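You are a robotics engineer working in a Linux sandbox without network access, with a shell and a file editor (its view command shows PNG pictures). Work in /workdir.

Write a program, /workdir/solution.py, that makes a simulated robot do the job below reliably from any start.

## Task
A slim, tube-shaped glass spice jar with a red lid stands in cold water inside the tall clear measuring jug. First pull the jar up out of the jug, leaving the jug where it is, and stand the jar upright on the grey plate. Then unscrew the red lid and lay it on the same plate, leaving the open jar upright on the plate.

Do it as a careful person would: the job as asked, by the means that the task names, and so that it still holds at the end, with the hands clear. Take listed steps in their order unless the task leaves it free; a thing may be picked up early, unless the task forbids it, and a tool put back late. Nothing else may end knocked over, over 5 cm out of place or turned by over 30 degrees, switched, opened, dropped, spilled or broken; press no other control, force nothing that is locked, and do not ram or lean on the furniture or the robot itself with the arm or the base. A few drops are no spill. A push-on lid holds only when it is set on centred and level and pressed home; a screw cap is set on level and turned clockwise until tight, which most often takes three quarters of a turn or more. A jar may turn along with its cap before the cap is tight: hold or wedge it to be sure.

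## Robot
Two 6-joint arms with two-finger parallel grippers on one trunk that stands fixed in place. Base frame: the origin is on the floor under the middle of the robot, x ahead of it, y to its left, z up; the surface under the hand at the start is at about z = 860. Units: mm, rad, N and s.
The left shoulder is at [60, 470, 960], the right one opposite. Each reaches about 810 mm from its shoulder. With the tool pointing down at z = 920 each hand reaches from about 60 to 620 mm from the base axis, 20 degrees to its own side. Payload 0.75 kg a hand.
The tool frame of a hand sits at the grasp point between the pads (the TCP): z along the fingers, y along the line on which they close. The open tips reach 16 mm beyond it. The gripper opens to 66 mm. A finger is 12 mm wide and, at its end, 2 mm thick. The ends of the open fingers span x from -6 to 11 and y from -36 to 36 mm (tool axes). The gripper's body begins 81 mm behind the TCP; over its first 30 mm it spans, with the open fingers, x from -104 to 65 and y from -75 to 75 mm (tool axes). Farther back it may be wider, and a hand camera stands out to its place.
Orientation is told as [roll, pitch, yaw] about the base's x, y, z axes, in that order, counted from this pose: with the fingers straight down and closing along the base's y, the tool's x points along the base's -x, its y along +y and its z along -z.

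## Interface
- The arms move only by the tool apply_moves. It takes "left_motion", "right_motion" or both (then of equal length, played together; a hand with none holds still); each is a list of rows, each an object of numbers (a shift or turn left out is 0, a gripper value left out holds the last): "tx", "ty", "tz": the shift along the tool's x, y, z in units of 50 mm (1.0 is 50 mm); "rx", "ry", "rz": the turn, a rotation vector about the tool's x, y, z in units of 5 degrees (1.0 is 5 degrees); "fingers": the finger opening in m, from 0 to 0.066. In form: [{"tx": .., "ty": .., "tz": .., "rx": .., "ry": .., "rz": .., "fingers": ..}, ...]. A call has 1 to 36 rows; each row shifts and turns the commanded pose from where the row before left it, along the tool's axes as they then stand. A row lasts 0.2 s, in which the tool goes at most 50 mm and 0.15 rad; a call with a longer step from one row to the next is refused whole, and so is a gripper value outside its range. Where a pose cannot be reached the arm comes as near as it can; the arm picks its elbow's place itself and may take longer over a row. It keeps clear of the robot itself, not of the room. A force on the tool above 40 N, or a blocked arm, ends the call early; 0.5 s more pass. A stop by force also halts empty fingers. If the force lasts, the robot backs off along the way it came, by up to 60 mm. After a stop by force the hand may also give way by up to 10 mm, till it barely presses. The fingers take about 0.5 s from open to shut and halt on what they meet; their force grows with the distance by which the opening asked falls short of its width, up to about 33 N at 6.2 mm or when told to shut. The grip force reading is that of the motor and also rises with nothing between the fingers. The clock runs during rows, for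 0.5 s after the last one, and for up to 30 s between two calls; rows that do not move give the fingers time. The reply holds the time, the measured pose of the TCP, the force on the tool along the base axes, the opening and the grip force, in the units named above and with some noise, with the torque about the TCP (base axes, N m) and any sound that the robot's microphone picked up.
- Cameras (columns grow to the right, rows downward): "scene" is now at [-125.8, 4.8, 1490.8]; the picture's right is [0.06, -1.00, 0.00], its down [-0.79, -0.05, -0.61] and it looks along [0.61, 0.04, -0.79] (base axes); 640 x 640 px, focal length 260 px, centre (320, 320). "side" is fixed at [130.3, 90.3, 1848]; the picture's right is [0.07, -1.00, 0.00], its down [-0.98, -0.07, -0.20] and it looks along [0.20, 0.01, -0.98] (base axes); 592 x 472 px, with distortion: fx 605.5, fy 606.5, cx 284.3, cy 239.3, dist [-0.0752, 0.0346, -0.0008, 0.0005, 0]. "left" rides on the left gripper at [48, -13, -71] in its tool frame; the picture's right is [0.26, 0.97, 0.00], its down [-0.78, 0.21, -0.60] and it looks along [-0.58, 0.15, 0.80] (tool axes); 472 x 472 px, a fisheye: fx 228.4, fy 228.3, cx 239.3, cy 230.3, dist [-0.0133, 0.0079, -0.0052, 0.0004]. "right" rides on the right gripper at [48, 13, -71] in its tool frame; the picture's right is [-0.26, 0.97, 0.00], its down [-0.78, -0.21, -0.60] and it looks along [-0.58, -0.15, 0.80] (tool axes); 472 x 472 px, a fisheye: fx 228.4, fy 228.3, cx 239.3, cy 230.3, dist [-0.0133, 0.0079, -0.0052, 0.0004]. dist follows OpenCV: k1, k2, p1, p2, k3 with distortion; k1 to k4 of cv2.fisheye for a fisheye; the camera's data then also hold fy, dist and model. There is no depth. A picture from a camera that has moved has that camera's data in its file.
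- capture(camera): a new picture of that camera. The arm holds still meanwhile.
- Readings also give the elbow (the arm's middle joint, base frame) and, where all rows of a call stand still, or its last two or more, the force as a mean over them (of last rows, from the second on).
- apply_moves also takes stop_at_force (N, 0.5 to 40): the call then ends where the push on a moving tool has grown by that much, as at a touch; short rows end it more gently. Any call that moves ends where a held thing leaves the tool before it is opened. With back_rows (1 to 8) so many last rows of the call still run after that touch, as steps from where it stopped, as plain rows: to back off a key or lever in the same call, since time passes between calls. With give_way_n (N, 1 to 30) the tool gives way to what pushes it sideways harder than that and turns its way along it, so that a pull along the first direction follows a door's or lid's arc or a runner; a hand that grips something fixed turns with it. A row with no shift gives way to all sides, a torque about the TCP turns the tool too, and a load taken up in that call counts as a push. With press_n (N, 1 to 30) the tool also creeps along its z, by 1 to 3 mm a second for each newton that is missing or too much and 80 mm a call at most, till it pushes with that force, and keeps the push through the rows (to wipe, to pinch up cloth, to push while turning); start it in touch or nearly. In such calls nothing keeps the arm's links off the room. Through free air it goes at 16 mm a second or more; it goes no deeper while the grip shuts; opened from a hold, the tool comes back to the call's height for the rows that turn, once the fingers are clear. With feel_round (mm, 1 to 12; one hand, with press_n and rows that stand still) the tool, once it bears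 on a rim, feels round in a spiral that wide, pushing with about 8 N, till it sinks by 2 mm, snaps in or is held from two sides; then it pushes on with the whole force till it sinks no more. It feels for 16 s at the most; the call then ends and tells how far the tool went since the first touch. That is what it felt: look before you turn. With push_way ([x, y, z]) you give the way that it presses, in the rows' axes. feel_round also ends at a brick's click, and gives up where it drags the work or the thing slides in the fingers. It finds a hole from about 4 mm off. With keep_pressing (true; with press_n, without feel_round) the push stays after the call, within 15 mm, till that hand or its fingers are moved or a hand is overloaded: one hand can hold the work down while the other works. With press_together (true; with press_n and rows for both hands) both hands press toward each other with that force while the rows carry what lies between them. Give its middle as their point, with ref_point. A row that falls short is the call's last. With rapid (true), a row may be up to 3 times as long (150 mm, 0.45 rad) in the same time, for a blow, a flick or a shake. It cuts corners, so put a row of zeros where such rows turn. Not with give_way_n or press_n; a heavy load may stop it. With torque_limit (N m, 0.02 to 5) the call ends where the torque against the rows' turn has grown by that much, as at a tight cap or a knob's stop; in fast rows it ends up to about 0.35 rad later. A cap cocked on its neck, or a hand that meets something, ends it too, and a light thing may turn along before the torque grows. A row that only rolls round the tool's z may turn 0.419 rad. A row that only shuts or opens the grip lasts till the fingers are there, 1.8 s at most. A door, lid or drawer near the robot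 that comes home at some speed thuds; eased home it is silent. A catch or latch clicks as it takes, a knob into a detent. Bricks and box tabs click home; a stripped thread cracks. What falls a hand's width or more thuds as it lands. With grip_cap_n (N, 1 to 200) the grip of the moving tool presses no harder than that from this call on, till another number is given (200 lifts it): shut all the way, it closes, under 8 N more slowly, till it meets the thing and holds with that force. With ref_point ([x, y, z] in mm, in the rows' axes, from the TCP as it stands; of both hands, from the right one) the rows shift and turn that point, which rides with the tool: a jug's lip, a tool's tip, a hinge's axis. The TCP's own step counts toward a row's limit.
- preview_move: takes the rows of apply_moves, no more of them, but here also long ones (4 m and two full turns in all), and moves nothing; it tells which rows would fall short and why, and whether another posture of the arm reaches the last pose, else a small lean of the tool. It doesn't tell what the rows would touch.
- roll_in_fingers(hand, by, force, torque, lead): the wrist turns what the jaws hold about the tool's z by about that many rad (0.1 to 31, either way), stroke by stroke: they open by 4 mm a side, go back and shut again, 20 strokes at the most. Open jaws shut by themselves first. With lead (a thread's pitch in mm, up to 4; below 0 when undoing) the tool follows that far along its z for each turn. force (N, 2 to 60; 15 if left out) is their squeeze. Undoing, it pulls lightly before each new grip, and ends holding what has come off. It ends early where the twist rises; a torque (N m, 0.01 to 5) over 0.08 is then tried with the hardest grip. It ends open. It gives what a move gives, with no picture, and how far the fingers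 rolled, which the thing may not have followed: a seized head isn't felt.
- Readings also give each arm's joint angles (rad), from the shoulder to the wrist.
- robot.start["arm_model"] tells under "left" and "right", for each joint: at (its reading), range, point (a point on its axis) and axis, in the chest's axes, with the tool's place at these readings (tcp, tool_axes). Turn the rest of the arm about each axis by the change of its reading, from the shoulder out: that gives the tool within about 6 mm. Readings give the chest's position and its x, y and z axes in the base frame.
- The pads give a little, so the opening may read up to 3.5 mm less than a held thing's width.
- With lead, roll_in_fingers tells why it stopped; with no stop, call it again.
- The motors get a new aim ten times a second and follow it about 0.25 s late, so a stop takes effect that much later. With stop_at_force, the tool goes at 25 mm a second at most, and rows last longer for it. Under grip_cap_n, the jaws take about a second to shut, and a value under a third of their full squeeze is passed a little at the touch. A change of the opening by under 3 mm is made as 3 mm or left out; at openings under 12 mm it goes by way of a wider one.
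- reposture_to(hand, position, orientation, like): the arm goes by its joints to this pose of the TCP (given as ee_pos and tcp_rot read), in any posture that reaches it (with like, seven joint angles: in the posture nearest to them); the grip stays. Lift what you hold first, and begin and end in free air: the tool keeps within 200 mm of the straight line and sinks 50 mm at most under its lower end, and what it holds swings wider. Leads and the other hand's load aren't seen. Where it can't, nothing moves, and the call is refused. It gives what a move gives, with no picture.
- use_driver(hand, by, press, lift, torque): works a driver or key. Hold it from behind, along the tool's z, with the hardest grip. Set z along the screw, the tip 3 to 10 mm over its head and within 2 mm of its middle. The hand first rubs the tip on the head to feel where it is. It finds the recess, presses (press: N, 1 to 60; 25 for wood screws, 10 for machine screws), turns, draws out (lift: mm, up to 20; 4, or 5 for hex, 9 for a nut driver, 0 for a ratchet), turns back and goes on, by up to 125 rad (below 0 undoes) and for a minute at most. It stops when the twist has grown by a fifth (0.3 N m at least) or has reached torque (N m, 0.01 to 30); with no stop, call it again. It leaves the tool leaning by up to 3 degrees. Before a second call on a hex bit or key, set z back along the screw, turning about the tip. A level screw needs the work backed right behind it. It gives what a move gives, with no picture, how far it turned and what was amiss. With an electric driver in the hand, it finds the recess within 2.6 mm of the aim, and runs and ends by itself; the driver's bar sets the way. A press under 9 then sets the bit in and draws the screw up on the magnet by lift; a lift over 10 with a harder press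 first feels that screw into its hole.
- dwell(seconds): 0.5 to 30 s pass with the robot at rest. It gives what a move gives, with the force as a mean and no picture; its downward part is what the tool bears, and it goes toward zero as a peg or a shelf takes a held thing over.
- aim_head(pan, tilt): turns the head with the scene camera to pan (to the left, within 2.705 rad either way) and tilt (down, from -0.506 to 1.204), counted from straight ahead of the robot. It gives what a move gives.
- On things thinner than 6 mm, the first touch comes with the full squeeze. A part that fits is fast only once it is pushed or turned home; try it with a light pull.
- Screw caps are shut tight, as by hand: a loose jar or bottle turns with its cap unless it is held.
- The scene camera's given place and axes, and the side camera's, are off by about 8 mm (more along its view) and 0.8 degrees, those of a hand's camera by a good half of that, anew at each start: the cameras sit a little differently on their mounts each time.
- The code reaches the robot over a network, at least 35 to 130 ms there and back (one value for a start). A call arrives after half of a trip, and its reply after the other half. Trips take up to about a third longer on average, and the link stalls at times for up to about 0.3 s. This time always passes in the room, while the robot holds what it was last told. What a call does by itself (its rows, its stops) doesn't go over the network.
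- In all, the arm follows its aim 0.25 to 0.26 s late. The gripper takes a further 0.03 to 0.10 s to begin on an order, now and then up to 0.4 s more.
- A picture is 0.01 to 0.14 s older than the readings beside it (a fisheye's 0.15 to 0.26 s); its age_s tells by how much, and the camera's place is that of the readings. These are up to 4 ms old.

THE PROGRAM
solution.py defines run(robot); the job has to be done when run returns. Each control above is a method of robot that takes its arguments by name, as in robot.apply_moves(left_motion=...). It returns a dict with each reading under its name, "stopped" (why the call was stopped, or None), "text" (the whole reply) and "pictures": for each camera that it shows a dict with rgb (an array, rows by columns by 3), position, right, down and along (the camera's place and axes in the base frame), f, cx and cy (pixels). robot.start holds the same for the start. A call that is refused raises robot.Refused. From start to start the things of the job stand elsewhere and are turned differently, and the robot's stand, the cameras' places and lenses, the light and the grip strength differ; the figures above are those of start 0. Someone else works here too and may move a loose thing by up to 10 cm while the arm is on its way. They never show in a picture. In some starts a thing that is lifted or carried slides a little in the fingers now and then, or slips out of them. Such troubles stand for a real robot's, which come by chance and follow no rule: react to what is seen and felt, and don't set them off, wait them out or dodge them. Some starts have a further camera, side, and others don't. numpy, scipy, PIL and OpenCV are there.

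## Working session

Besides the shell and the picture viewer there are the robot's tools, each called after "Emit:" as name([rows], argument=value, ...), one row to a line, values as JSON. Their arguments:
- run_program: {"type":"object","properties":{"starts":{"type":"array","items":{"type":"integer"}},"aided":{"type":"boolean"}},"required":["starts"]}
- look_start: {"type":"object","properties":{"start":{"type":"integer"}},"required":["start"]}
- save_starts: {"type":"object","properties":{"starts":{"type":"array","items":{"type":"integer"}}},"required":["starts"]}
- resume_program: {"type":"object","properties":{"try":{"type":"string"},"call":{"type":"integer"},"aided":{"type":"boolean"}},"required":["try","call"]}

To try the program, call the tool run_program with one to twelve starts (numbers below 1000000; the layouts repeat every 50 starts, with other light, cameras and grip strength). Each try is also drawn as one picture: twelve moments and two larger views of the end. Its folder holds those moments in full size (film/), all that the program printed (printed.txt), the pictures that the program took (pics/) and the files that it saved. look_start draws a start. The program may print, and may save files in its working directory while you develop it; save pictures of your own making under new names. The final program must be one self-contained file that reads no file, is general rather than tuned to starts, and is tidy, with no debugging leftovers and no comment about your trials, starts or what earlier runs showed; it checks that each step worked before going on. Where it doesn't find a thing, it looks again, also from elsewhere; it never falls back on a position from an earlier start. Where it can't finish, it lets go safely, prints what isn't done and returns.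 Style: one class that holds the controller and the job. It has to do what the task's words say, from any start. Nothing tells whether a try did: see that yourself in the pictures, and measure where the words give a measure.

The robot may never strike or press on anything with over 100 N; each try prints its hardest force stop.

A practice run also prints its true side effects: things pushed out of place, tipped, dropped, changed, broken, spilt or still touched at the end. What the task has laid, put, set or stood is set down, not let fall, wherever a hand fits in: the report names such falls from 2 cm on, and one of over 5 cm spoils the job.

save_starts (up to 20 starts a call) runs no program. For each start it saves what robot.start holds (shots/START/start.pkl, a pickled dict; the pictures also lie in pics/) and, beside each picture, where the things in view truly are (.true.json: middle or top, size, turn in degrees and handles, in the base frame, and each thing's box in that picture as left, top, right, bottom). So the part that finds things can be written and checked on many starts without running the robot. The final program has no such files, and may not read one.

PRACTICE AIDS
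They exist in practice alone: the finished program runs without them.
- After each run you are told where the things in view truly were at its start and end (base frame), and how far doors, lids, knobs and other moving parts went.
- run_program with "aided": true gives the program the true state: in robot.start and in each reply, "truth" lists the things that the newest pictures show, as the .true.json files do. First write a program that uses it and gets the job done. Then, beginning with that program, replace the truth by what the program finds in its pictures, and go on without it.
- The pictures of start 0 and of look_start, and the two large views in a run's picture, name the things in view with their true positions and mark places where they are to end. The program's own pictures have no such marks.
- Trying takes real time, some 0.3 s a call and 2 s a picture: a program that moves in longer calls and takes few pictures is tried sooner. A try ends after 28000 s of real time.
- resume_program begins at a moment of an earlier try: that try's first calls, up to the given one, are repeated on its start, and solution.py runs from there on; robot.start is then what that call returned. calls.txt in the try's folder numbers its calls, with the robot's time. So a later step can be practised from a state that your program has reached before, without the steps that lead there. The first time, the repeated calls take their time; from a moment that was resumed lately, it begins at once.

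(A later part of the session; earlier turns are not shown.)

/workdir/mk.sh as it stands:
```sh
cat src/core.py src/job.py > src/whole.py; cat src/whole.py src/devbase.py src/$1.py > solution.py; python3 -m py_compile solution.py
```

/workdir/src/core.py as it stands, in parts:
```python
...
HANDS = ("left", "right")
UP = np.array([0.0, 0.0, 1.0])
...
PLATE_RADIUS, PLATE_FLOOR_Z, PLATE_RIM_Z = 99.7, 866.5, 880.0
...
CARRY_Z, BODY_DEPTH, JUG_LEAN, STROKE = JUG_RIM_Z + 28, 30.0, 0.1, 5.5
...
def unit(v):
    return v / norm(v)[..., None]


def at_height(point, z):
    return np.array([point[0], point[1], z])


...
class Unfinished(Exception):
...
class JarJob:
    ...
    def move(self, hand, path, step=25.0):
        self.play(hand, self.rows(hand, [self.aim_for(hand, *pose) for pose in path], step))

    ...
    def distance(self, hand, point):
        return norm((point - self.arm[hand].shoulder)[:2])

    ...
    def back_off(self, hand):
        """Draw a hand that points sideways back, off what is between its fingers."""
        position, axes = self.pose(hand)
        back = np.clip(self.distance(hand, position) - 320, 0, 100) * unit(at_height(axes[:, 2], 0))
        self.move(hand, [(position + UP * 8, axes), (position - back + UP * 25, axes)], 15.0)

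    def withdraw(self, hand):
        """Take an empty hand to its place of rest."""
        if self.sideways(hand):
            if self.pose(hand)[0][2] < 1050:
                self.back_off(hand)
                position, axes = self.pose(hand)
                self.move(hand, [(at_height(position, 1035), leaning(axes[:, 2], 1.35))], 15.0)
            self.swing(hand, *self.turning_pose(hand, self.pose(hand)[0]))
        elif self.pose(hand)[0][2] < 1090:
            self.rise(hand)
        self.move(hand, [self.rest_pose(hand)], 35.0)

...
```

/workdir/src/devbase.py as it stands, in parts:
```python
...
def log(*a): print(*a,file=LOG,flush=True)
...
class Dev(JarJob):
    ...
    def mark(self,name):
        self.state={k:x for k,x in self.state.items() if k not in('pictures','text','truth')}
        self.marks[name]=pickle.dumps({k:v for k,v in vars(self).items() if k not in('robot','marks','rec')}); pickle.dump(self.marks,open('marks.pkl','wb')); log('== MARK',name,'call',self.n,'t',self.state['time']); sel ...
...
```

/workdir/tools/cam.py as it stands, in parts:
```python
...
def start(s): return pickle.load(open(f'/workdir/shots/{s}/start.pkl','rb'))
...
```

Emit:
run_program(starts=[81224,81325,81426,81527,81628,81729,81830,81931,82032,82133,82234,82335], aided=true)

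```text
start 81224: the program ran to its end; ended at 269 s after 171 calls; force stops 0; side effects: none; picture: runs/041_start81224/film.png
truly, at the start (base frame, mm): saffron jar middle [440.0, 113.0, 914.0], turned -90.0 degrees; side plate middle [402.0, -158.0, 870.0], turned 165.0 degrees; lid middle [440.0, 113.0, 958.0], turned -90.0 degrees; measuring jug middle [455.0, 113.0, 932.0], turned 0.0 degrees
truly, at the end (base frame, mm): saffron jar middle [415.0, -138.0, 916.0], turned 179.0 degrees; side plate middle [402.0, -158.0, 870.0], turned 165.0 degrees; lid middle [379.0, -179.0, 875.0], turned 18.0 degrees; measuring jug middle [455.0, 113.0, 932.0], turned 0.0 degrees; pestle middle [630.0, 413.0, 879.0], turned -82.0 degrees
truly, parts that move: utensil drawer slides from 0 (shut) to 340 (open) mm: 0 at the start, 0 to 0 on the way, 0 at the end; linen drawer slides from 0 (shut) to 340 (open) mm: 0 at the start, 0 to 0 on the way, 0 at the end
Done: the open jar and its lid are on the plate.

start 81325: the program ran to its end; ended at 283 s after 180 calls; force stops 0; side effects: none; picture: runs/041_start81325/film.png
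truly, at the start (base frame, mm): saffron jar middle [431.0, 150.0, 914.0], turned -90.0 degrees; side plate middle [463.0, -55.0, 870.0], turned -5.0 degrees; lid middle [431.0, 150.0, 958.0], turned -90.0 degrees; measuring jug middle [446.0, 150.0, 932.0], turned 0.0 degrees
truly, at the end (base frame, mm): saffron jar middle [468.0, -40.0, 916.0], turned 179.0 degrees; side plate middle [455.0, -61.0, 870.0], turned -3.0 degrees; measuring jug middle [446.0, 150.0, 932.0], turned 0.0 degrees; lid middle [433.0, -85.0, 875.0], turned 7.0 degrees; pestle middle [621.0, 450.0, 879.0], turned -82.0 degrees
truly, parts that move: utensil drawer slides from 0 (shut) to 340 (open) mm: 0 at the start, 0 to 0 on the way, 0 at the end
Done: the open jar and its lid are on the plate.

start 81426: the program ran to its end; ended at 237 s after 156 calls; force stops 0; side effects: none; picture: runs/041_start81426/film.png
truly, at the start (base frame, mm): saffron jar middle [390.0, 243.0, 914.0], turned -90.0 degrees; side plate middle [378.0, 46.0, 870.0], turned -16.0 degrees; lid middle [390.0, 243.0, 958.0], turned -90.0 degrees; measuring jug middle [405.0, 243.0, 932.0], turned 0.0 degrees; spatula middle [630.0, -385.0, 864.0], turned -8.0 degrees; linen drawer middle [463.0, -520.0, 742.0], slid to 0.0 (shut 0.0, open 340.0); teaspoon middle [640.0, -445.0, 867.0], turned -5.0 degrees; nankhatai round middle [600.0, -705.0, 873.0], turned 10.0 degrees; dish of chopped pistachios middle [600.0, 300.0, 875.0], turned -90.0 degrees; nankhatai round middle [710.0, -705.0, 873.0], turned -172.0 degrees; nankhatai round middle [600.0, -815.0, 873.0], turned 160.0 degrees; utensil drawer middle [463.0, 160.0, 742.0], slid to 0.0 (shut 0.0, open 340.0); pestle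 middle [580.0, 543.0, 879.0], turned -82.0 degrees
truly, at the end (base frame, mm): saffron jar middle [398.0, 18.0, 916.0], turned -95.0 degrees; side plate middle [378.0, 46.0, 870.0], turned -17.0 degrees; measuring jug middle [405.0, 243.0, 932.0], turned 0.0 degrees; lid middle [358.0, 69.0, 875.0], turned 21.0 degrees; dish of chopped pistachios middle [600.0, 300.0, 875.0], turned -90.0 degrees; pestle middle [580.0, 543.0, 879.0], turned -82.0 degrees; spatula middle [630.0, -385.0, 864.0], turned -8.0 degrees
truly, parts that move: linen drawer slides from 0 (shut) to 340 (open) mm: 0 at the start, 0 to 0 on the way, 0 at the end; utensil drawer slides from 0 (shut) to 340 (open) mm: 0 at the start, 0 to 0 on the way, 0 at the end
Done: the open jar and its lid are on the plate.

start 81527: the program ran to its end; ended at 318 s after 189 calls; force stops 0; side effects: none; picture: runs/041_start81527/film.png
truly, at the start (base frame, mm): saffron jar middle [440.0, 84.0, 914.0], turned -90.0 degrees; side plate middle [421.0, -270.0, 870.0], turned 74.0 degrees; lid middle [440.0, 84.0, 958.0], turned -90.0 degrees; measuring jug middle [455.0, 84.0, 932.0], turned 0.0 degrees; utensil drawer middle [513.0, 110.0, 742.0], slid to 0.0 (shut 0.0, open 340.0); dish of chopped pistachios middle [650.0, 250.0, 875.0], turned -90.0 degrees; pestle middle [630.0, 384.0, 879.0], turned -82.0 degrees
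truly, at the end (base frame, mm): saffron jar middle [444.0, -260.0, 916.0], turned 164.0 degrees; side plate middle [421.0, -270.0, 870.0], turned 74.0 degrees; lid middle [395.0, -286.0, 875.0], turned -5.0 degrees; measuring jug middle [455.0, 84.0, 932.0], turned 0.0 degrees; pestle middle [630.0, 384.0, 879.0], turned -82.0 degrees
truly, parts that move: utensil drawer slides from 0 (shut) to 340 (open) mm: 0 at the start, 0 to 0 on the way, 0 at the end; linen drawer slides from 0 (shut) to 340 (open) mm: 0 at the start, 0 to 0 on the way, 0 at the end
Done: the open jar and its lid are on the plate.

start 81628: the program ran to its end; ended at 252 s after 158 calls; force stops 0; side effects: none; picture: runs/041_start81628/film.png
truly, at the start (base frame, mm): saffron jar middle [440.0, 255.0, 914.0], turned -90.0 degrees; side plate middle [404.0, 40.0, 870.0], turned -11.0 degrees; lid middle [440.0, 255.0, 958.0], turned -90.0 degrees; measuring jug middle [455.0, 255.0, 932.0], turned 0.0 degrees; linen drawer middle [513.0, -520.0, 742.0], slid to 0.0 (shut 0.0, open 340.0); spatula middle [680.0, -385.0, 864.0], turned -8.0 degrees; teaspoon middle [690.0, -445.0, 867.0], turned -5.0 degrees; nankhatai round middle [650.0, -705.0, 873.0], turned 10.0 degrees; dish of chopped pistachios middle [650.0, 300.0, 875.0], turned -90.0 degrees; pestle middle [630.0, 555.0, 879.0], turned -82.0 degrees
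truly, at the end (base frame, mm): saffron jar middle [415.0, 19.0, 916.0], turned -103.0 degrees; side plate middle [404.0, 40.0, 870.0], turned -11.0 degrees; measuring jug middle [455.0, 255.0, 932.0], turned 0.0 degrees; lid middle [383.0, 66.0, 875.0], turned 14.0 degrees
truly, parts that move: linen drawer slides from 0 (shut) to 340 (open) mm: 0 at the start, 0 to 0 on the way, 0 at the end; utensil drawer slides from 0 (shut) to 340 (open) mm: 0 at the start, 0 to 0 on the way, 0 at the end
Done: the open jar and its lid are on the plate.

start 81729: the program ran to its end; ended at 287 s after 175 calls; force stops 0; side effects: none; picture: runs/041_start81729/film.png
truly, at the start (base frame, mm): saffron jar middle [440.0, 148.0, 914.0], turned -90.0 degrees; side plate middle [456.0, -95.0, 870.0], turned -91.0 degrees; lid middle [440.0, 148.0, 958.0], turned -90.0 degrees; measuring jug middle [455.0, 148.0, 932.0], turned 0.0 degrees; dish of chopped pistachios middle [650.0, 200.0, 875.0], turned -90.0 degrees; pestle middle [630.0, 448.0, 879.0], turned -82.0 degrees; utensil drawer middle [513.0, 60.0, 742.0], slid to 0.0 (shut 0.0, open 340.0)
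truly, at the end (base frame, mm): saffron jar middle [478.0, -67.0, 916.0], turned -179.0 degrees; side plate middle [456.0, -95.0, 870.0], turned -91.0 degrees; measuring jug middle [455.0, 148.0, 932.0], turned 0.0 degrees; lid middle [437.0, -116.0, 875.0], turned 20.0 degrees; pestle middle [630.0, 448.0, 879.0], turned -82.0 degrees
truly, parts that move: utensil drawer slides from 0 (shut) to 340 (open) mm: 0 at the start, 0 to 0 on the way, 0 at the end
Done: the open jar and its lid are on the plate.

start 81830: the program ran to its end; ended at 280 s after 179 calls; force stops 0; side effects: none; picture: runs/041_start81830/film.png
truly, at the start (base frame, mm): saffron jar middle [440.0, 261.0, 914.0], turned -90.0 degrees; side plate middle [387.0, -113.0, 870.0], turned -112.0 degrees; lid middle [440.0, 261.0, 958.0], turned -90.0 degrees; measuring jug middle [455.0, 261.0, 932.0], turned 0.0 degrees; linen drawer middle [513.0, -520.0, 742.0], slid to 0.0 (shut 0.0, open 340.0); spatula middle [680.0, -385.0, 864.0], turned -8.0 degrees; dish of chopped pistachios middle [650.0, 300.0, 875.0], turned -90.0 degrees; teaspoon middle [690.0, -445.0, 867.0], turned -5.0 degrees; nankhatai round middle [650.0, -705.0, 873.0], turned 10.0 degrees; utensil drawer middle [513.0, 160.0, 742.0], slid to 0.0 (shut 0.0, open 340.0); pestle middle [630.0, 561.0, 879.0], turned -82.0 degrees
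truly, at the end (base frame, mm): saffron jar middle [401.0, -91.0, 916.0], turned 155.0 degrees; side plate middle [386.0, -112.0, 870.0], turned -113.0 degrees; measuring jug middle [455.0, 261.0, 932.0], turned 0.0 degrees; lid middle [365.0, -133.0, 875.0], turned -5.0 degrees
truly, parts that move: linen drawer slides from 0 (shut) to 340 (open) mm: 0 at the start, 0 to 0 on the way, 0 at the end; utensil drawer slides from 0 (shut) to 340 (open) mm: 0 at the start, 0 to 0 on the way, 0 at the end
Done: the open jar and its lid are on the plate.

start 81931: the program ran to its end; ended at 287 s after 178 calls; force stops 0; side effects: none; picture: runs/041_start81931/film.png
truly, at the start (base frame, mm): saffron jar middle [490.0, 166.0, 914.0], turned -90.0 degrees; side plate middle [455.0, -47.0, 870.0], turned 123.0 degrees; lid middle [490.0, 166.0, 958.0], turned -90.0 degrees; measuring jug middle [505.0, 166.0, 932.0], turned 0.0 degrees
truly, at the end (base frame, mm): saffron jar middle [479.0, -27.0, 916.0], turned 173.0 degrees; side plate middle [455.0, -47.0, 870.0], turned 123.0 degrees; measuring jug middle [505.0, 166.0, 932.0], turned 0.0 degrees; lid middle [431.0, -68.0, 875.0], turned 6.0 degrees
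truly, parts that move: utensil drawer slides from 0 (shut) to 340 (open) mm: 0 at the start, 0 to 0 on the way, 0 at the end
Done: the open jar and its lid are on the plate.

start 82032: the program ran to its end; ended at 277 s after 175 calls; force stops 0; side effects: none; picture: runs/041_start82032/film.png
truly, at the start (base frame, mm): saffron jar middle [440.0, 118.0, 914.0], turned -90.0 degrees; side plate middle [416.0, -208.0, 870.0], turned 124.0 degrees; lid middle [440.0, 118.0, 958.0], turned -90.0 degrees; measuring jug middle [455.0, 118.0, 932.0], turned 0.0 degrees; utensil drawer middle [513.0, 110.0, 742.0], slid to 0.0 (shut 0.0, open 340.0); dish of chopped pistachios middle [650.0, 250.0, 875.0], turned -90.0 degrees
truly, at the end (base frame, mm): saffron jar middle [433.0, -190.0, 916.0], turned 173.0 degrees; side plate middle [416.0, -208.0, 870.0], turned 124.0 degrees; lid middle [391.0, -227.0, 875.0], turned 12.0 degrees; measuring jug middle [455.0, 118.0, 932.0], turned 0.0 degrees; pestle middle [630.0, 418.0, 879.0], turned -82.0 degrees
truly, parts that move: utensil drawer slides from 0 (shut) to 340 (open) mm: 0 at the start, 0 to 0 on the way, 0 at the end; linen drawer slides from 0 (shut) to 340 (open) mm: 0 at the start, 0 to 0 on the way, 0 at the end
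Done: the open jar and its lid are on the plate.

start 82133: the program ran to its end; ended at 273 s after 174 calls; force stops 0; side effects: none; picture: runs/041_start82133/film.png
truly, at the start (base frame, mm): saffron jar middle [440.0, 153.0, 914.0], turned -90.0 degrees; side plate middle [399.0, -61.0, 870.0], turned 133.0 degrees; lid middle [440.0, 153.0, 958.0], turned -90.0 degrees; measuring jug middle [455.0, 153.0, 932.0], turned 0.0 degrees; utensil drawer middle [513.0, 160.0, 742.0], slid to 0.0 (shut 0.0, open 340.0); dish of chopped pistachios middle [650.0, 300.0, 875.0], turned -90.0 degrees
truly, at the end (base frame, mm): saffron jar middle [403.0, -47.0, 916.0], turned -172.0 degrees; side plate middle [388.0, -72.0, 870.0], turned 135.0 degrees; measuring jug middle [455.0, 153.0, 932.0], turned 0.0 degrees; lid middle [368.0, -95.0, 875.0], turned 20.0 degrees; pestle middle [630.0, 453.0, 879.0], turned -82.0 degrees
truly, parts that move: utensil drawer slides from 0 (shut) to 340 (open) mm: 0 at the start, 0 to 0 on the way, 0 at the end
Done: the open jar and its lid are on the plate.

start 82234: the program ran to its end; ended at 298 s after 192 calls; force stops 0; side effects: none; picture: runs/041_start82234/film.png
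truly, at the start (base frame, mm): saffron jar middle [490.0, 136.0, 914.0], turned -90.0 degrees; side plate middle [424.0, -144.0, 870.0], turned -99.0 degrees; lid middle [490.0, 136.0, 958.0], turned -90.0 degrees; measuring jug middle [505.0, 136.0, 932.0], turned 0.0 degrees; utensil drawer middle [563.0, 160.0, 742.0], slid to 0.0 (shut 0.0, open 340.0); dish of chopped pistachios middle [700.0, 300.0, 875.0], turned -90.0 degrees; pestle middle [680.0, 436.0, 879.0], turned -82.0 degrees
truly, at the end (base frame, mm): saffron jar middle [446.0, -124.0, 916.0], turned 177.0 degrees; side plate middle [424.0, -144.0, 870.0], turned -99.0 degrees; lid middle [403.0, -166.0, 875.0], turned 21.0 degrees; measuring jug middle [505.0, 136.0, 932.0], turned 0.0 degrees
truly, parts that move: utensil drawer slides from 0 (shut) to 340 (open) mm: 0 at the start, 0 to 0 on the way, 0 at the end; linen drawer slides from 0 (shut) to 340 (open) mm: 0 at the start, 0 to 0 on the way, 0 at the end
Trouble in unscrew: stopped in row 12 (right hand): the held thing left the tool; the commanded pose is now the measured one
Done: the open jar and its lid are on the plate.

start 82335: the program ran to its end; ended at 312 s after 198 calls; force stops 0; side effects: none; picture: runs/041_start82335/film.png
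truly, at the start (base frame, mm): saffron jar middle [390.0, 101.0, 914.0], turned -90.0 degrees; side plate middle [365.0, -250.0, 870.0], turned 98.0 degrees; lid middle [390.0, 101.0, 958.0], turned -90.0 degrees; measuring jug middle [405.0, 101.0, 932.0], turned 0.0 degrees; dish of chopped pistachios middle [600.0, 250.0, 875.0], turned -90.0 degrees; utensil drawer middle [463.0, 110.0, 742.0], slid to 0.0 (shut 0.0, open 340.0); pestle middle [580.0, 401.0, 879.0], turned -82.0 degrees; pinch bowl middle [663.0, 39.0, 881.0], turned -90.0 degrees
truly, at the end (base frame, mm): saffron jar middle [392.0, -233.0, 916.0], turned 176.0 degrees; side plate middle [365.0, -250.0, 870.0], turned 98.0 degrees; lid middle [339.0, -272.0, 875.0], turned 6.0 degrees; measuring jug middle [405.0, 101.0, 932.0], turned 0.0 degrees; pestle middle [580.0, 401.0, 879.0], turned -82.0 degrees; dish of chopped pistachios middle [600.0, 250.0, 875.0], turned -90.0 degrees
truly, parts that move: utensil drawer slides from 0 (shut) to 340 (open) mm: 0 at the start, 0 to 0 on the way, 0 at the end; linen drawer slides from 0 (shut) to 340 (open) mm: 0 at the start, 0 to 0 on the way, 0 at the end
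Trouble in stand_jar: stopped in row 8 (left hand): the held thing left the tool; the commanded pose is now the measured one
Done: the open jar and its lid are on the plate.
```

```bash
cd /workdir && for r in 041_start82133 041_start81325 040_start70012 040_start71123; do echo == $r; grep -B4 -A2 "MOVED side" runs/$r/log.txt | grep -v "  red \| plate sc" | cut -c1-240 | head -16; done
```

```text
== 041_start82133
   before right 86.8 [412.3 -59.4 916.6] z [ 36.1  41.8 -15.2] F [1.7, 2.5, -0.4] T [0.43, -0.3, 0.0] op 40.0 33.0 lid [401 -55 961] t2 y-178 | jar [403 -55 917] t2 y-178
   let go right 88.0 [411.9 -60.1 914. ] z [ 36.   41.6 -16. ] F [0.4, -0.4, -1.5] T [0.29, -0.28, 0.05] op 66.0 0.0 lid [404 -56 961] t0 y-178 | jar [404 -56 916] t0 y-178
   down right 6/9.5/6 3/5.4/6 0/2.4/6 -3/-0.5/5 -6/-2.4/6 -9/-2.4/9 -12/-2.4/10
   MOVED side plate [399.0, -61.0, 870.0] [388.0, -72.0, 870.0] 135.0
   settle r [ 367.  -109.3 1077. ] [ 0.7  0.6 -2. ] lead [-0.7 -0.6  2. ]
  look #15 right lid [393 -66 961] t0 y-176 | jar [393 -66 916] t0 y-176
== 041_start81325
   before right 88.6 [474.7 -60.1 919.1] z [ 39.4  38.8 -14.8] F [1.1, 0.8, -0.3] T [0.29, -0.28, 0.03] op 40.3 32.8 lid [462 -51 961] t4 y174 | jar [465 -51 917] t4 y174
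   let go right 89.8 [474.4 -60.3 917.1] z [ 39.3  38.7 -15.4] F [4.2, 2.1, -1.2] T [0.18, -0.25, 0.07] op 65.9 0.0 lid [469 -51 961] t0 y174 | jar [469 -51 916] t0 y174
   down right 0/6.3/5 -3/3.5/6 -6/-0.5/5 -9/-3.8/6 -12/-6.3/6 -15/-6.4/7 -18/-6.4/9
   MOVED side plate [463.0, -55.0, 870.0] [455.0, -61.0, 870.0] -3.0
   settle r [ 389.9 -130.1 1077. ] [-0.7  1.4 -3. ] lead [ 0.7 -1.4  3. ]
  look #15 right lid [461 -57 961] t0 y175 | jar [461 -57 916] t0 y175
== 040_start70012
   settle r [ 472.5 -124.2  963.5] [-0.7  1.8 -4.4] [-0.2  0.4  0.8] lead [4.6 0.8 9.9]
  look #31 scene lid [ 467 -135 1013] t2 y-56 | jar [ 467 -134  969] t2 y-56
   MOVED side plate [476.0, -135.0, 871.0] [475.0, -136.0, 870.0] 145.0
   before right 218.9 [ 476.1 -123.1  912.3] z [ 42.5  35.4 -15. ] F [2.9, 3.7, -0.2] T [0.11, -0.12, 0.02] op 39.0 29.3 lid [ 471 -135  961] t2 y-56 | jar [ 472 -134  917] t2 y-56
   let go right 220.1 [ 476.1 -123.3  912. ] z [ 42.3  35.4 -15.3] F [3.2, 2.7, -2.0] T [0.08, -0.02, -0.02] op 66.0 0.0 lid [ 472 -134  961] t1 y-48 | jar [ 472 -134  917] t1 y-48
--
  look #48 right lid [ 445 -161  913] t4 y150 | jar [ 196  -59 1003] t3 y26
     plate right [ 475.4 -142.5  865.3] [0.83, 0.14, 0.06, 0.0] true [474.0, -136.0, 870.0]
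   settle r [ 451.7 -161.   919.4] [ 0.7 -1.7 -0.9] lead [-1.8 -2.4 -7.8]
   before right 379.7 [ 453.4 -161.2  883.2] z [  0.2  -0.  -57.3] F [5.3, 3.8, 7.9] T [0.04, -0.23, -0.04] op 37.9 31.9 lid [ 450 -156  876] t2 y150 | jar [ 196  -59 1003] t3 y26
   MOVED side plate [474.0, -136.0, 870.0] [476.0, -141.0, 870.0] 148.0
   let go right 380.9 [ 449.9 -157.   883.6] z [ -0.1   0.1 -57.3] F [6.8, 8.4, 10.5] T [-0.38, 0.29, -0.06] op 65.4 0.0 lid [ 453 -161  875] t0 y152 | jar [ 196  -58 1003] t3 y26
   down right 12/12.5/5 9/9.6/5 6/6.8/5 3/4.3/6 0/2.3/8 -3/2.1/14 -6/1.9/18
== 040_start71123
   settle r [ 374.1 -143.8  958.5] [0.1 0.5 3.5] [-1.1  1.2 -2.5] lead [4.  2.9 7.7]
  look #14 scene lid [ 375 -148 1006] t1 y-178 | jar [ 375 -148  962] t1 y-178
   MOVED side plate [387.0, -154.0, 870.0] [387.0, -154.0, 872.0] -170.0
   MOVED side plate [387.0, -154.0, 872.0] [385.0, -156.0, 871.0] -170.0
   before right 108.9 [ 378.8 -141.5  911.9] z [ 38.5  39.5 -15.6] F [3.5, 2.9, -0.6] T [0.14, -0.15, 0.03] op 40.9 33.6 lid [ 381 -148  962] t1 y-179 | jar [ 381 -147  917] t1 y-179
   let go right 110.1 [ 379.  -141.7  911.9] z [ 38.5  39.5 -15.6] F [2.4, 0.7, -3.2] T [-0.07, 0.08, 0.13] op 66.0 0.0 lid [ 380 -147  962] t1 y-179 | jar [ 380 -147  917] t1 y-179
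```

```bash
cd /workdir && python3 - <<'E'
s=open('src/core.py').read()
old=s[s.index('        back = np.clip(self.distance(hand, position) - 320'):s.index('    def withdraw')]
new='''        back = np.clip(self.distance(hand, position) - 320, 0, 100) * unit(at_height(axes[:, 2], 0))
        position[2] = max(position[2] + 5, PLATE_RIM_Z + 65)
        self.move(hand, [(position, axes), (position - back + UP * 20, axes)], 15.0)

'''
s=s.replace(old,new)
open('src/core.py','w').write(s)
E
cat > src/exp16.py <<'E'
MODES={-247:'moved',-139:'moved',46:'moved',-55:'moved',-233:'moved2',-13:'moved2',-119:'stroke',40:'stroke',-244:'fail_side',-232:'fail_turn',-124:'fail_lid',-228:'fail_jar'}
class X(Dev):
    def off(self,tag):
        if tag in self.did: return np.zeros(3)
        self.did.add(tag); a=self.rng.uniform(0,6.28); o=np.array([np.cos(a),np.sin(a),0])*100; log('STALE',tag,o); return o
    def find_plate(self):
        super().find_plate()
        if self.mode.startswith('moved'): self.plate=self.plate+self.off('plate1')
    def spot_jar(self,view,*a):
        r=super().spot_jar(view,*a)
        if r and (self.mode=='moved' or self.mode=='moved2' and view.camera in HANDS): r=(r[0]+self.off('jar'),r[1])
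        return r
    def lay_lid(self):
        if self.mode.startswith('moved'): self.plate=self.plate+self.off('plate2')
        super().lay_lid()
    def stand_open_jar(self):
        if self.mode.startswith('moved'): self.plate=self.plate+self.off('plate3')
        super().stand_open_jar()
    def place_from_side(self,hand):
        if self.mode=='fail_side': raise Unfinished('test')
        super().place_from_side(hand)
    def turn_lid(self):
        if self.mode=='fail_turn': raise Unfinished('test')
        super().turn_lid()
    def place_from_above(self,hand,f):
        if self.mode=='fail_lid' and self.lid_off or self.mode=='fail_jar' and self.lid_offset is not None: raise Unfinished('test')
        super().place_from_above(hand,f)
def run(robot):
    global STROKE
    j=X(robot); j.did=set(); j.mode=MODES[round(j.T['side plate']['centre'][1])]; j.rng=np.random.default_rng(int(abs(robot.start['right_ee_pos'][0]*100))); print(j.mode)
    if j.mode=='stroke': STROKE=2.0
    j.run(); j.mark('end')
E
sh mk.sh exp16
```

```text
(no output)
```

Emit:
run_program(starts=[90013,90114,90226,90325,90418,90517,90616,90728,90815,90919,91020,91121], aided=true)

```text
start 90013: the program ran to its end; ended at 322 s after 188 calls; force stops 0; side effects: none; picture: runs/042_start90013/film.png
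truly, at the start (base frame, mm): saffron jar middle [461.0, 150.0, 914.0], turned -90.0 degrees; side plate middle [457.0, -247.0, 870.0], turned 143.0 degrees; lid middle [461.0, 150.0, 958.0], turned -90.0 degrees; measuring jug middle [476.0, 150.0, 932.0], turned 0.0 degrees
truly, at the end (base frame, mm): saffron jar middle [479.0, -241.0, 916.0], turned 158.0 degrees; side plate middle [457.0, -247.0, 870.0], turned 143.0 degrees; lid middle [428.0, -261.0, 875.0], turned -3.0 degrees; measuring jug middle [476.0, 150.0, 932.0], turned 0.0 degrees
truly, parts that move: utensil drawer slides from 0 (shut) to 340 (open) mm: 0 at the start, 0 to 0 on the way, 0 at the end; linen drawer slides from 0 (shut) to 340 (open) mm: 0 at the start, 0 to 0 on the way, 0 at the end
moved
Done: the open jar and its lid are on the plate.

start 90114: the program ran to its end; ended at 331 s after 212 calls; force stops 0; side effects: none; picture: runs/042_start90114/film.png
truly, at the start (base frame, mm): saffron jar middle [490.0, 260.0, 914.0], turned -90.0 degrees; side plate middle [460.0, -139.0, 870.0], turned 96.0 degrees; lid middle [490.0, 260.0, 958.0], turned -90.0 degrees; measuring jug middle [505.0, 260.0, 932.0], turned 0.0 degrees
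truly, at the end (base frame, mm): saffron jar middle [470.0, -130.0, 916.0], turned 146.0 degrees; side plate middle [459.0, -139.0, 870.0], turned 97.0 degrees; measuring jug middle [505.0, 260.0, 932.0], turned 0.0 degrees; lid middle [435.0, -160.0, 875.0], turned -10.0 degrees
truly, parts that move: utensil drawer slides from 0 (shut) to 340 (open) mm: 0 at the start, 0 to 0 on the way, 0 at the end; linen drawer slides from 0 (shut) to 340 (open) mm: 0 at the start, 0 to 0 on the way, 0 at the end
moved
Trouble in stand_jar: stopped in row 5 (left hand): the held thing left the tool; the commanded pose is now the measured one
Done: the open jar and its lid are on the plate.

start 90226: the program ran to its end; ended at 241 s after 155 calls; force stops 0; side effects: none; picture: runs/042_start90226/film.png
truly, at the start (base frame, mm): saffron jar middle [390.0, 243.0, 914.0], turned -90.0 degrees; side plate middle [378.0, 46.0, 870.0], turned -17.0 degrees; lid middle [390.0, 243.0, 958.0], turned -90.0 degrees; measuring jug middle [405.0, 243.0, 932.0], turned 0.0 degrees; pestle middle [580.0, 543.0, 879.0], turned -82.0 degrees; dish of chopped pistachios middle [600.0, 300.0, 875.0], turned -90.0 degrees; utensil drawer middle [463.0, 160.0, 742.0], slid to 0.0 (shut 0.0, open 340.0); pinch bowl middle [663.0, 89.0, 881.0], turned -90.0 degrees; mixing bowl middle [700.0, -100.0, 919.0], turned -90.0 degrees
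truly, at the end (base frame, mm): saffron jar middle [392.0, 29.0, 916.0], turned -109.0 degrees; side plate middle [378.0, 46.0, 870.0], turned -17.0 degrees; measuring jug middle [405.0, 243.0, 932.0], turned 0.0 degrees; lid middle [357.0, 72.0, 875.0], turned 14.0 degrees; dish of chopped pistachios middle [600.0, 300.0, 875.0], turned -90.0 degrees; pestle middle [580.0, 543.0, 879.0], turned -82.0 degrees; spatula middle [630.0, -385.0, 864.0], turned -8.0 degrees
truly, parts that move: utensil drawer slides from 0 (shut) to 340 (open) mm: 0 at the start, 0 to 0 on the way, 0 at the end
moved
Done: the open jar and its lid are on the plate.

start 90325: the program ran to its end; ended at 331 s after 198 calls; force stops 0; side effects: none; picture: runs/042_start90325/film.png
truly, at the start (base frame, mm): saffron jar middle [431.0, 150.0, 914.0], turned -90.0 degrees; side plate middle [463.0, -55.0, 870.0], turned -5.0 degrees; lid middle [431.0, 150.0, 958.0], turned -90.0 degrees; measuring jug middle [446.0, 150.0, 932.0], turned 0.0 degrees
truly, at the end (base frame, mm): saffron jar middle [481.0, -34.0, 916.0], turned -177.0 degrees; side plate middle [463.0, -55.0, 870.0], turned -5.0 degrees; measuring jug middle [446.0, 150.0, 932.0], turned 0.0 degrees; lid middle [441.0, -80.0, 875.0], turned 22.0 degrees; pestle middle [621.0, 450.0, 879.0], turned -82.0 degrees
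truly, parts that move: utensil drawer slides from 0 (shut) to 340 (open) mm: 0 at the start, 0 to 0 on the way, 0 at the end
moved
Trouble in lay_lid: the plate is not where it was
Done: the open jar and its lid are on the plate.

start 90418: the program ran to its end; ended at 295 s after 182 calls; force stops 0; side effects: none; picture: runs/042_start90418/film.png
truly, at the start (base frame, mm): saffron jar middle [390.0, 142.0, 914.0], turned -90.0 degrees; side plate middle [384.0, -233.0, 870.0], turned -167.0 degrees; lid middle [390.0, 142.0, 958.0], turned -90.0 degrees; measuring jug middle [405.0, 142.0, 932.0], turned 0.0 degrees; dish of chopped pistachios middle [600.0, 200.0, 875.0], turned -90.0 degrees; pestle middle [580.0, 442.0, 879.0], turned -82.0 degrees; utensil drawer middle [463.0, 60.0, 742.0], slid to 0.0 (shut 0.0, open 340.0); ramekin of semolina middle [720.0, 210.0, 883.0], turned -90.0 degrees; pinch bowl middle [663.0, -11.0, 881.0], turned -90.0 degrees; mortar middle [740.0, 400.0, 905.0], turned -90.0 degrees
truly, at the end (base frame, mm): saffron jar middle [406.0, -219.0, 916.0], turned 167.0 degrees; side plate middle [384.0, -233.0, 870.0], turned -167.0 degrees; lid middle [359.0, -250.0, 875.0], turned 9.0 degrees; measuring jug middle [408.0, 139.0, 932.0], turned -3.0 degrees; pestle middle [580.0, 442.0, 879.0], turned -82.0 degrees; dish of chopped pistachios middle [600.0, 200.0, 875.0], turned -90.0 degrees
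truly, parts that move: utensil drawer slides from 0 (shut) to 340 (open) mm: 0 at the start, 0 to 0 on the way, 0 at the end; linen drawer slides from 0 (shut) to 340 (open) mm: 0 at the start, 0 to 0 on the way, 0 at the end
moved2
Done: the open jar and its lid are on the plate.

start 90517: the program ran to its end; ended at 311 s after 190 calls; force stops 0; side effects: none; picture: runs/042_start90517/film.png
truly, at the start (base frame, mm): saffron jar middle [490.0, 250.0, 914.0], turned -90.0 degrees; side plate middle [457.0, -13.0, 870.0], turned -44.0 degrees; lid middle [490.0, 250.0, 958.0], turned -90.0 degrees; measuring jug middle [505.0, 250.0, 932.0], turned 0.0 degrees; linen drawer middle [563.0, -520.0, 742.0], slid to 0.0 (shut 0.0, open 340.0); spatula middle [730.0, -385.0, 864.0], turned -8.0 degrees; teaspoon middle [740.0, -445.0, 867.0], turned -5.0 degrees; nankhatai round middle [700.0, -705.0, 873.0], turned 10.0 degrees
truly, at the end (base frame, mm): saffron jar middle [475.0, 8.0, 916.0], turned 166.0 degrees; side plate middle [457.0, -13.0, 870.0], turned -44.0 degrees; measuring jug middle [505.0, 250.0, 932.0], turned 0.0 degrees; lid middle [436.0, -37.0, 875.0], turned -3.0 degrees
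truly, parts that move: linen drawer slides from 0 (shut) to 340 (open) mm: 0 at the start, 0 to 0 on the way, 0 at the end; utensil drawer slides from 0 (shut) to 340 (open) mm: 0 at the start, 0 to 0 on the way, 0 at the end
moved2
Done: the open jar and its lid are on the plate.

start 90616: the program ran to its end; ended at 291 s after 195 calls; force stops 0; side effects: none; picture: runs/042_start90616/film.png
truly, at the start (base frame, mm): saffron jar middle [390.0, 134.0, 914.0], turned -90.0 degrees; side plate middle [373.0, -119.0, 870.0], turned 8.0 degrees; lid middle [390.0, 134.0, 958.0], turned -90.0 degrees; measuring jug middle [405.0, 134.0, 932.0], turned 0.0 degrees; dish of chopped pistachios middle [600.0, 300.0, 875.0], turned -90.0 degrees; pestle middle [580.0, 434.0, 879.0], turned -82.0 degrees; utensil drawer middle [463.0, 160.0, 742.0], slid to 0.0 (shut 0.0, open 340.0); ramekin of semolina middle [720.0, 310.0, 883.0], turned -90.0 degrees; pinch bowl middle [663.0, 89.0, 881.0], turned -90.0 degrees; fluted ramekin middle [737.0, 120.0, 879.0], turned -90.0 degrees
truly, at the end (base frame, mm): saffron jar middle [392.0, -105.0, 916.0], turned -174.0 degrees; side plate middle [371.0, -120.0, 870.0], turned 8.0 degrees; measuring jug middle [405.0, 134.0, 932.0], turned 0.0 degrees; lid middle [350.0, -144.0, 875.0], turned 146.0 degrees; pestle middle [580.0, 434.0, 879.0], turned -82.0 degrees; dish of chopped pistachios middle [600.0, 300.0, 875.0], turned -90.0 degrees
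truly, parts that move: utensil drawer slides from 0 (shut) to 340 (open) mm: 0 at the start, 0 to 0 on the way, 0 at the end; linen drawer slides from 0 (shut) to 340 (open) mm: 0 at the start, 0 to 0 on the way, 0 at the end
stroke
Done: the open jar and its lid are on the plate.

start 90728: the program ran to its end; ended at 299 s after 187 calls; force stops 0; side effects: none; picture: runs/042_start90728/film.png
truly, at the start (base frame, mm): saffron jar middle [440.0, 255.0, 914.0], turned -90.0 degrees; side plate middle [404.0, 40.0, 870.0], turned -11.0 degrees; lid middle [440.0, 255.0, 958.0], turned -90.0 degrees; measuring jug middle [455.0, 255.0, 932.0], turned 0.0 degrees; linen drawer middle [513.0, -520.0, 742.0], slid to 0.0 (shut 0.0, open 340.0); spatula middle [680.0, -385.0, 864.0], turned -8.0 degrees; teaspoon middle [690.0, -445.0, 867.0], turned -5.0 degrees; nankhatai round middle [650.0, -705.0, 873.0], turned 10.0 degrees; dish of chopped pistachios middle [650.0, 300.0, 875.0], turned -90.0 degrees; pestle middle [630.0, 555.0, 879.0], turned -82.0 degrees
truly, at the end (base frame, mm): saffron jar middle [417.0, 17.0, 916.0], turned -105.0 degrees; side plate middle [404.0, 40.0, 870.0], turned -11.0 degrees; measuring jug middle [455.0, 255.0, 932.0], turned 0.0 degrees; lid middle [385.0, 64.0, 875.0], turned 141.0 degrees
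truly, parts that move: linen drawer slides from 0 (shut) to 340 (open) mm: 0 at the start, 0 to 0 on the way, 0 at the end; utensil drawer slides from 0 (shut) to 340 (open) mm: 0 at the start, 0 to 0 on the way, 0 at the end
stroke
Done: the open jar and its lid are on the plate.

start 90815: the program ran to its end; ended at 176 s after 119 calls; force stops 0; side effects: none; picture: runs/042_start90815/film.png
truly, at the start (base frame, mm): saffron jar middle [438.0, 100.0, 914.0], turned -90.0 degrees; side plate middle [461.0, -244.0, 870.0], turned -3.0 degrees; lid middle [438.0, 100.0, 958.0], turned -90.0 degrees; measuring jug middle [453.0, 100.0, 932.0], turned 0.0 degrees
truly, at the end (base frame, mm): saffron jar middle [473.0, -219.0, 916.0], turned -49.0 degrees; side plate middle [461.0, -244.0, 870.0], turned -3.0 degrees; lid middle [473.0, -219.0, 961.0], turned -49.0 degrees; measuring jug middle [453.0, 100.0, 932.0], turned 0.0 degrees; pestle middle [628.0, 400.0, 879.0], turned -82.0 degrees
truly, parts that move: utensil drawer slides from 0 (shut) to 340 (open) mm: 0 at the start, 0 to 0 on the way, 0 at the end; linen drawer slides from 0 (shut) to 340 (open) mm: 0 at the start, 0 to 0 on the way, 0 at the end
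fail_side
Trouble in stand_jar: stopped in row 10 (left hand): the held thing left the tool; the commanded pose is now the measured one
Trouble in stand_jar: test
Trouble in stand_jar: test
Trouble in stand_jar: test
Trouble in stand_jar: test
Trouble in stand_jar: test
Not done: pull the jar out and stand it on the plate; unscrew the lid; lay the lid on the plate; leave the open jar upright on the plate.

start 90919: the program ran to its end; ended at 262 s after 169 calls; force stops 0; side effects: none; picture: runs/042_start90919/film.png
truly, at the start (base frame, mm): saffron jar middle [408.0, 150.0, 914.0], turned -90.0 degrees; side plate middle [380.0, -232.0, 870.0], turned -89.0 degrees; lid middle [408.0, 150.0, 958.0], turned -90.0 degrees; measuring jug middle [423.0, 150.0, 932.0], turned 0.0 degrees; dish of chopped pistachios middle [650.0, 250.0, 875.0], turned -90.0 degrees; pestle middle [598.0, 450.0, 879.0], turned -82.0 degrees; utensil drawer middle [513.0, 110.0, 742.0], slid to 0.0 (shut 0.0, open 340.0); pinch bowl middle [713.0, 39.0, 881.0], turned -90.0 degrees
truly, at the end (base frame, mm): saffron jar middle [396.0, -208.0, 916.0], turned 175.0 degrees; side plate middle [380.0, -232.0, 870.0], turned -89.0 degrees; lid middle [396.0, -208.0, 961.0], turned 175.0 degrees; measuring jug middle [423.0, 150.0, 932.0], turned 0.0 degrees; pestle middle [598.0, 450.0, 879.0], turned -82.0 degrees
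truly, parts that move: utensil drawer slides from 0 (shut) to 340 (open) mm: 0 at the start, 0 to 0 on the way, 0 at the end; linen drawer slides from 0 (shut) to 340 (open) mm: 0 at the start, 0 to 0 on the way, 0 at the end
fail_turn
Trouble in unscrew: stopped in row 11 (right hand): the held thing left the tool; the commanded pose is now the measured one
Trouble in unscrew: test
Trouble in unscrew: test
Trouble in unscrew: test
Trouble in unscrew: test
Trouble in unscrew: test
Not done: unscrew the lid; lay the lid on the plate; leave the open jar upright on the plate.

start 91020: the program ran to its end; ended at 284 s after 174 calls; force stops 0; side effects: none; picture: runs/042_start91020/film.png
truly, at the start (base frame, mm): saffron jar middle [395.0, 200.0, 914.0], turned -90.0 degrees; side plate middle [405.0, -124.0, 870.0], turned 56.0 degrees; lid middle [395.0, 200.0, 958.0], turned -90.0 degrees; measuring jug middle [410.0, 200.0, 932.0], turned 0.0 degrees; utensil drawer middle [513.0, 160.0, 742.0], slid to 0.0 (shut 0.0, open 340.0); dish of chopped pistachios middle [650.0, 300.0, 875.0], turned -90.0 degrees; pestle middle [585.0, 500.0, 879.0], turned -82.0 degrees
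truly, at the end (base frame, mm): saffron jar middle [419.0, -111.0, 916.0], turned -180.0 degrees; side plate middle [405.0, -124.0, 870.0], turned 56.0 degrees; measuring jug middle [410.0, 200.0, 932.0], turned 0.0 degrees; lid middle [379.0, -150.0, 875.0], turned 22.0 degrees; pestle middle [585.0, 500.0, 879.0], turned -82.0 degrees
truly, parts that move: utensil drawer slides from 0 (shut) to 340 (open) mm: 0 at the start, 0 to 0 on the way, 0 at the end; linen drawer slides from 0 (shut) to 340 (open) mm: 0 at the start, 0 to 0 on the way, 0 at the end
fail_lid
Trouble in lay_lid: test
Trouble in lay_lid: test
Trouble in lay_lid: test
Trouble in lay_lid: test
Trouble in lay_lid: test
Trouble in lay_lid: test
Not done: lay the lid on the plate; leave the open jar upright on the plate.

start 91121: the program ran to its end; ended at 295 s after 190 calls; force stops 0; side effects: none; picture: runs/042_start91121/film.png
truly, at the start (base frame, mm): saffron jar middle [390.0, 82.0, 914.0], turned -90.0 degrees; side plate middle [328.0, -228.0, 870.0], turned 75.0 degrees; lid middle [390.0, 82.0, 958.0], turned -90.0 degrees; measuring jug middle [405.0, 82.0, 932.0], turned 0.0 degrees; utensil drawer middle [463.0, 110.0, 742.0], slid to 0.0 (shut 0.0, open 340.0)
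truly, at the end (base frame, mm): saffron jar middle [354.0, -208.0, 916.0], turned -172.0 degrees; side plate middle [328.0, -228.0, 870.0], turned 75.0 degrees; lid middle [306.0, -249.0, 875.0], turned 15.0 degrees; measuring jug middle [405.0, 82.0, 932.0], turned 0.0 degrees; pestle middle [580.0, 382.0, 879.0], turned -82.0 degrees; dish of chopped pistachios middle [600.0, 250.0, 875.0], turned -90.0 degrees
truly, parts that move: utensil drawer slides from 0 (shut) to 340 (open) mm: 0 at the start, 0 to 0 on the way, 0 at the end; linen drawer slides from 0 (shut) to 340 (open) mm: 0 at the start, 0 to 0 on the way, 0 at the end
fail_jar
Trouble in stand_open_jar: test
Trouble in stand_open_jar: test
Trouble in stand_open_jar: test
Trouble in stand_open_jar: test
Trouble in stand_open_jar: test
Trouble in stand_open_jar: test
Not done: leave the open jar upright on the plate.
```

```bash
cd /workdir && grep -l "press_n\|roll_in" src/*.py; grep -n "press_n\|roll_in" src/exp*.py | cut -c1-260; ls runs | sed 's/_start.*//' | uniq -c | tr '\n' ' '; grep -l "roll " runs/*/log.txt | head; grep -h -A1 "KEY\|  roll" runs/01[0-5]*/log.txt | cut -c1-260 | head -30
```

```text
src/devbase.py
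src/exp3.py
src/job_old.py
src/exp3.py:74:        r=j.call('roll_in_fingers',hand=h,by=-3.0,force=40,lead=-3.0); log(r['text']); j.forget_aim(h); j.show('roll',h); j.show('roll','left'); j.see('left','roll',held(j,'left')[0])
      1 003       2 004       6 005       2 006       1 007       1 008       1 009       2 010       1 011       3 012       8 013       1 014       8 015      10 016       1 017       4 018       1 019       1 020       1 021       1 022       1 023       1 024       3 025       4 026       6 027       6 028       5 029      12 030       6 031      12 032      12 033       8 034       8 035      10 036      12 037      12 038      12 039      12 040      12 041      12 042 runs/007_start7/log.txt
runs/010_start4/log.txt
runs/010_start7/log.txt
   KEY fingers rolled -2.234
   KEY strokes 6
   roll left 192.7 [168.9 -65.9 981.4] z [ 11.5 -56.1  -2.4] F [0.4, 0.5, -0.4] T [0.07, -0.04, 0.07] op 40.9 32.7 q [1.372, 0.346, 0.0, 2.11, 0.005, -0.845, -0.037]
   roll right 192.7 [ 197.   -63.7 1058.9] z [ -0.5  -2.9 -57.2] F [-0.5, -7.7, 0.0] T [0.44, -0.11, -0.04] op 37.4 32.7 q [1.25, 0.281, 0.0, 1.201, -0.009, 1.71, -3.06]
  look #25 right lid [ 189  -63 1049] t3 y9 | jar [ 187  -61 1003] t3 y-120
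--
   KEY fingers rolled -2.182
   KEY strokes 3
   roll left 206.4 [184.1 -71.  981.5] z [ 12.8 -55.8  -1.9] F [-0.1, 1.1, 2.0] T [0.31, 0.02, -0.08] op 39.0 33.2 q [1.344, 0.367, 0.0, 2.079, -0.002, -0.841, 0.08]
   roll right 206.4 [ 192.2  -65.4 1112.5] z [ -0.1  -1.5 -57.3] F [-2.6, -12.7, -10.3] T [0.25, -0.21, -0.07] op 65.7 0.1 q [1.257, 0.286, 0.0, 1.011, -0.007, 1.869, -3.06]
  look #25 right lid [ 190  -64 1049] t6 y-9 | jar [ 185  -66 1004] t6 y-136
--
   KEY fingers rolled 0.0
   KEY strokes 0
   roll left 209.0 [184.1 -71.  981.4] z [ 12.8 -55.8  -1.9] F [0.8, 1.3, 1.5] T [0.27, 0.04, -0.05] op 39.0 32.4 q [1.346, 0.368, 0.0, 2.079, 0.0, -0.841, 0.08]
   roll right 209.0 [ 191.6  -64.7 1112.8] z [  0.1  -1.4 -57.3] F [0.6, 0.6, 0.4] T [-0.19, 0.2, 0.03] op 0.0 25.6 q [1.26, 0.286, 0.0, 1.011, -0.009, 1.868, -3.058]
  look #26 right lid [ 190  -64 1049] t6 y-9 | jar [ 185  -66 1004] t6 y-136
--
   rolled right 170.7 [ 196.7  -63.3 1057.8] z [ -0.4  -0.9 -57.3] F [-0.6, 3.3, 7.3] T [-0.24, 0.1, -0.07] op 37.6 32.7 q [1.244, 0.255, 0.0, 1.241, 0.003, 1.662, 1.658]
   holder left 170.7 [171.3 -65.3 980. ] z [ 11.9 -56.   -2.7] F [-0.3, 2.5, 0.6] T [-0.06, -0.03, 0.14] op 40.9 33.2 q [1.368, 0.346, 0.0, 2.112, 0.007, -0.838, -0.049]
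--
   rolled right 172.7 [ 197.7  -64.2 1057.5] z [ -0.2  -1.2 -57.3] F [-5.9, -18.1, -7.7] T [0.39, -0.26, -0.07] op 37.6 32.4 q [1.244, 0.257, 0.0, 1.241, -0.003, 1.667, 0.557]
   holder left 172.7 [171.2 -65.1 978.9] z [ 11.7 -56.   -2.9] F [0.4, 1.2, 1.4] T [0.0, 0.14, 0.07] op 40.9 32.5 q [1.368, 0.347, 0.0, 2.112, 0.007, -0.838, -0.038]
--
   rolled right 174.6 [ 198.9  -64.1 1057.6] z [ -0.2  -1.3 -57.3] F [-3.2, -4.7, 0.1] T [0.36, -0.41, -0.1] op 37.6 32.5 q [1.243, 0.26, 0.0, 1.236, -0.003, 1.67, -0.543]
   holder left 174.6 [170.6 -65.3 978.6] z [ 11.8 -56.   -2.9] F [-0.2, 1.2, 0.4] T [0.09, 0.44, -0.04] op 40.9 32.8 q [1.368, 0.347, 0.0, 2.114, 0.007, -0.838, -0.017]
--
   rolled right 176.6 [ 197.7  -63.1 1057.7] z [ -0.4  -1.2 -57.3] F [-0.5, 0.9, 4.1] T [-0.07, -0.12, -0.09] op 37.6 32.4 q [1.244, 0.26, 0.0, 1.236, 0.0, 1.669, -1.646]
   holder left 176.6 [168.5 -65.7 978.4] z [ 11.5 -56.   -3. ] F [-0.1, 1.8, -0.1] T [-0.14, 0.35, 0.06] op 40.9 33.0 q [1.372, 0.347, 0.0, 2.114, 0.007, -0.838, -0.021]
--
```

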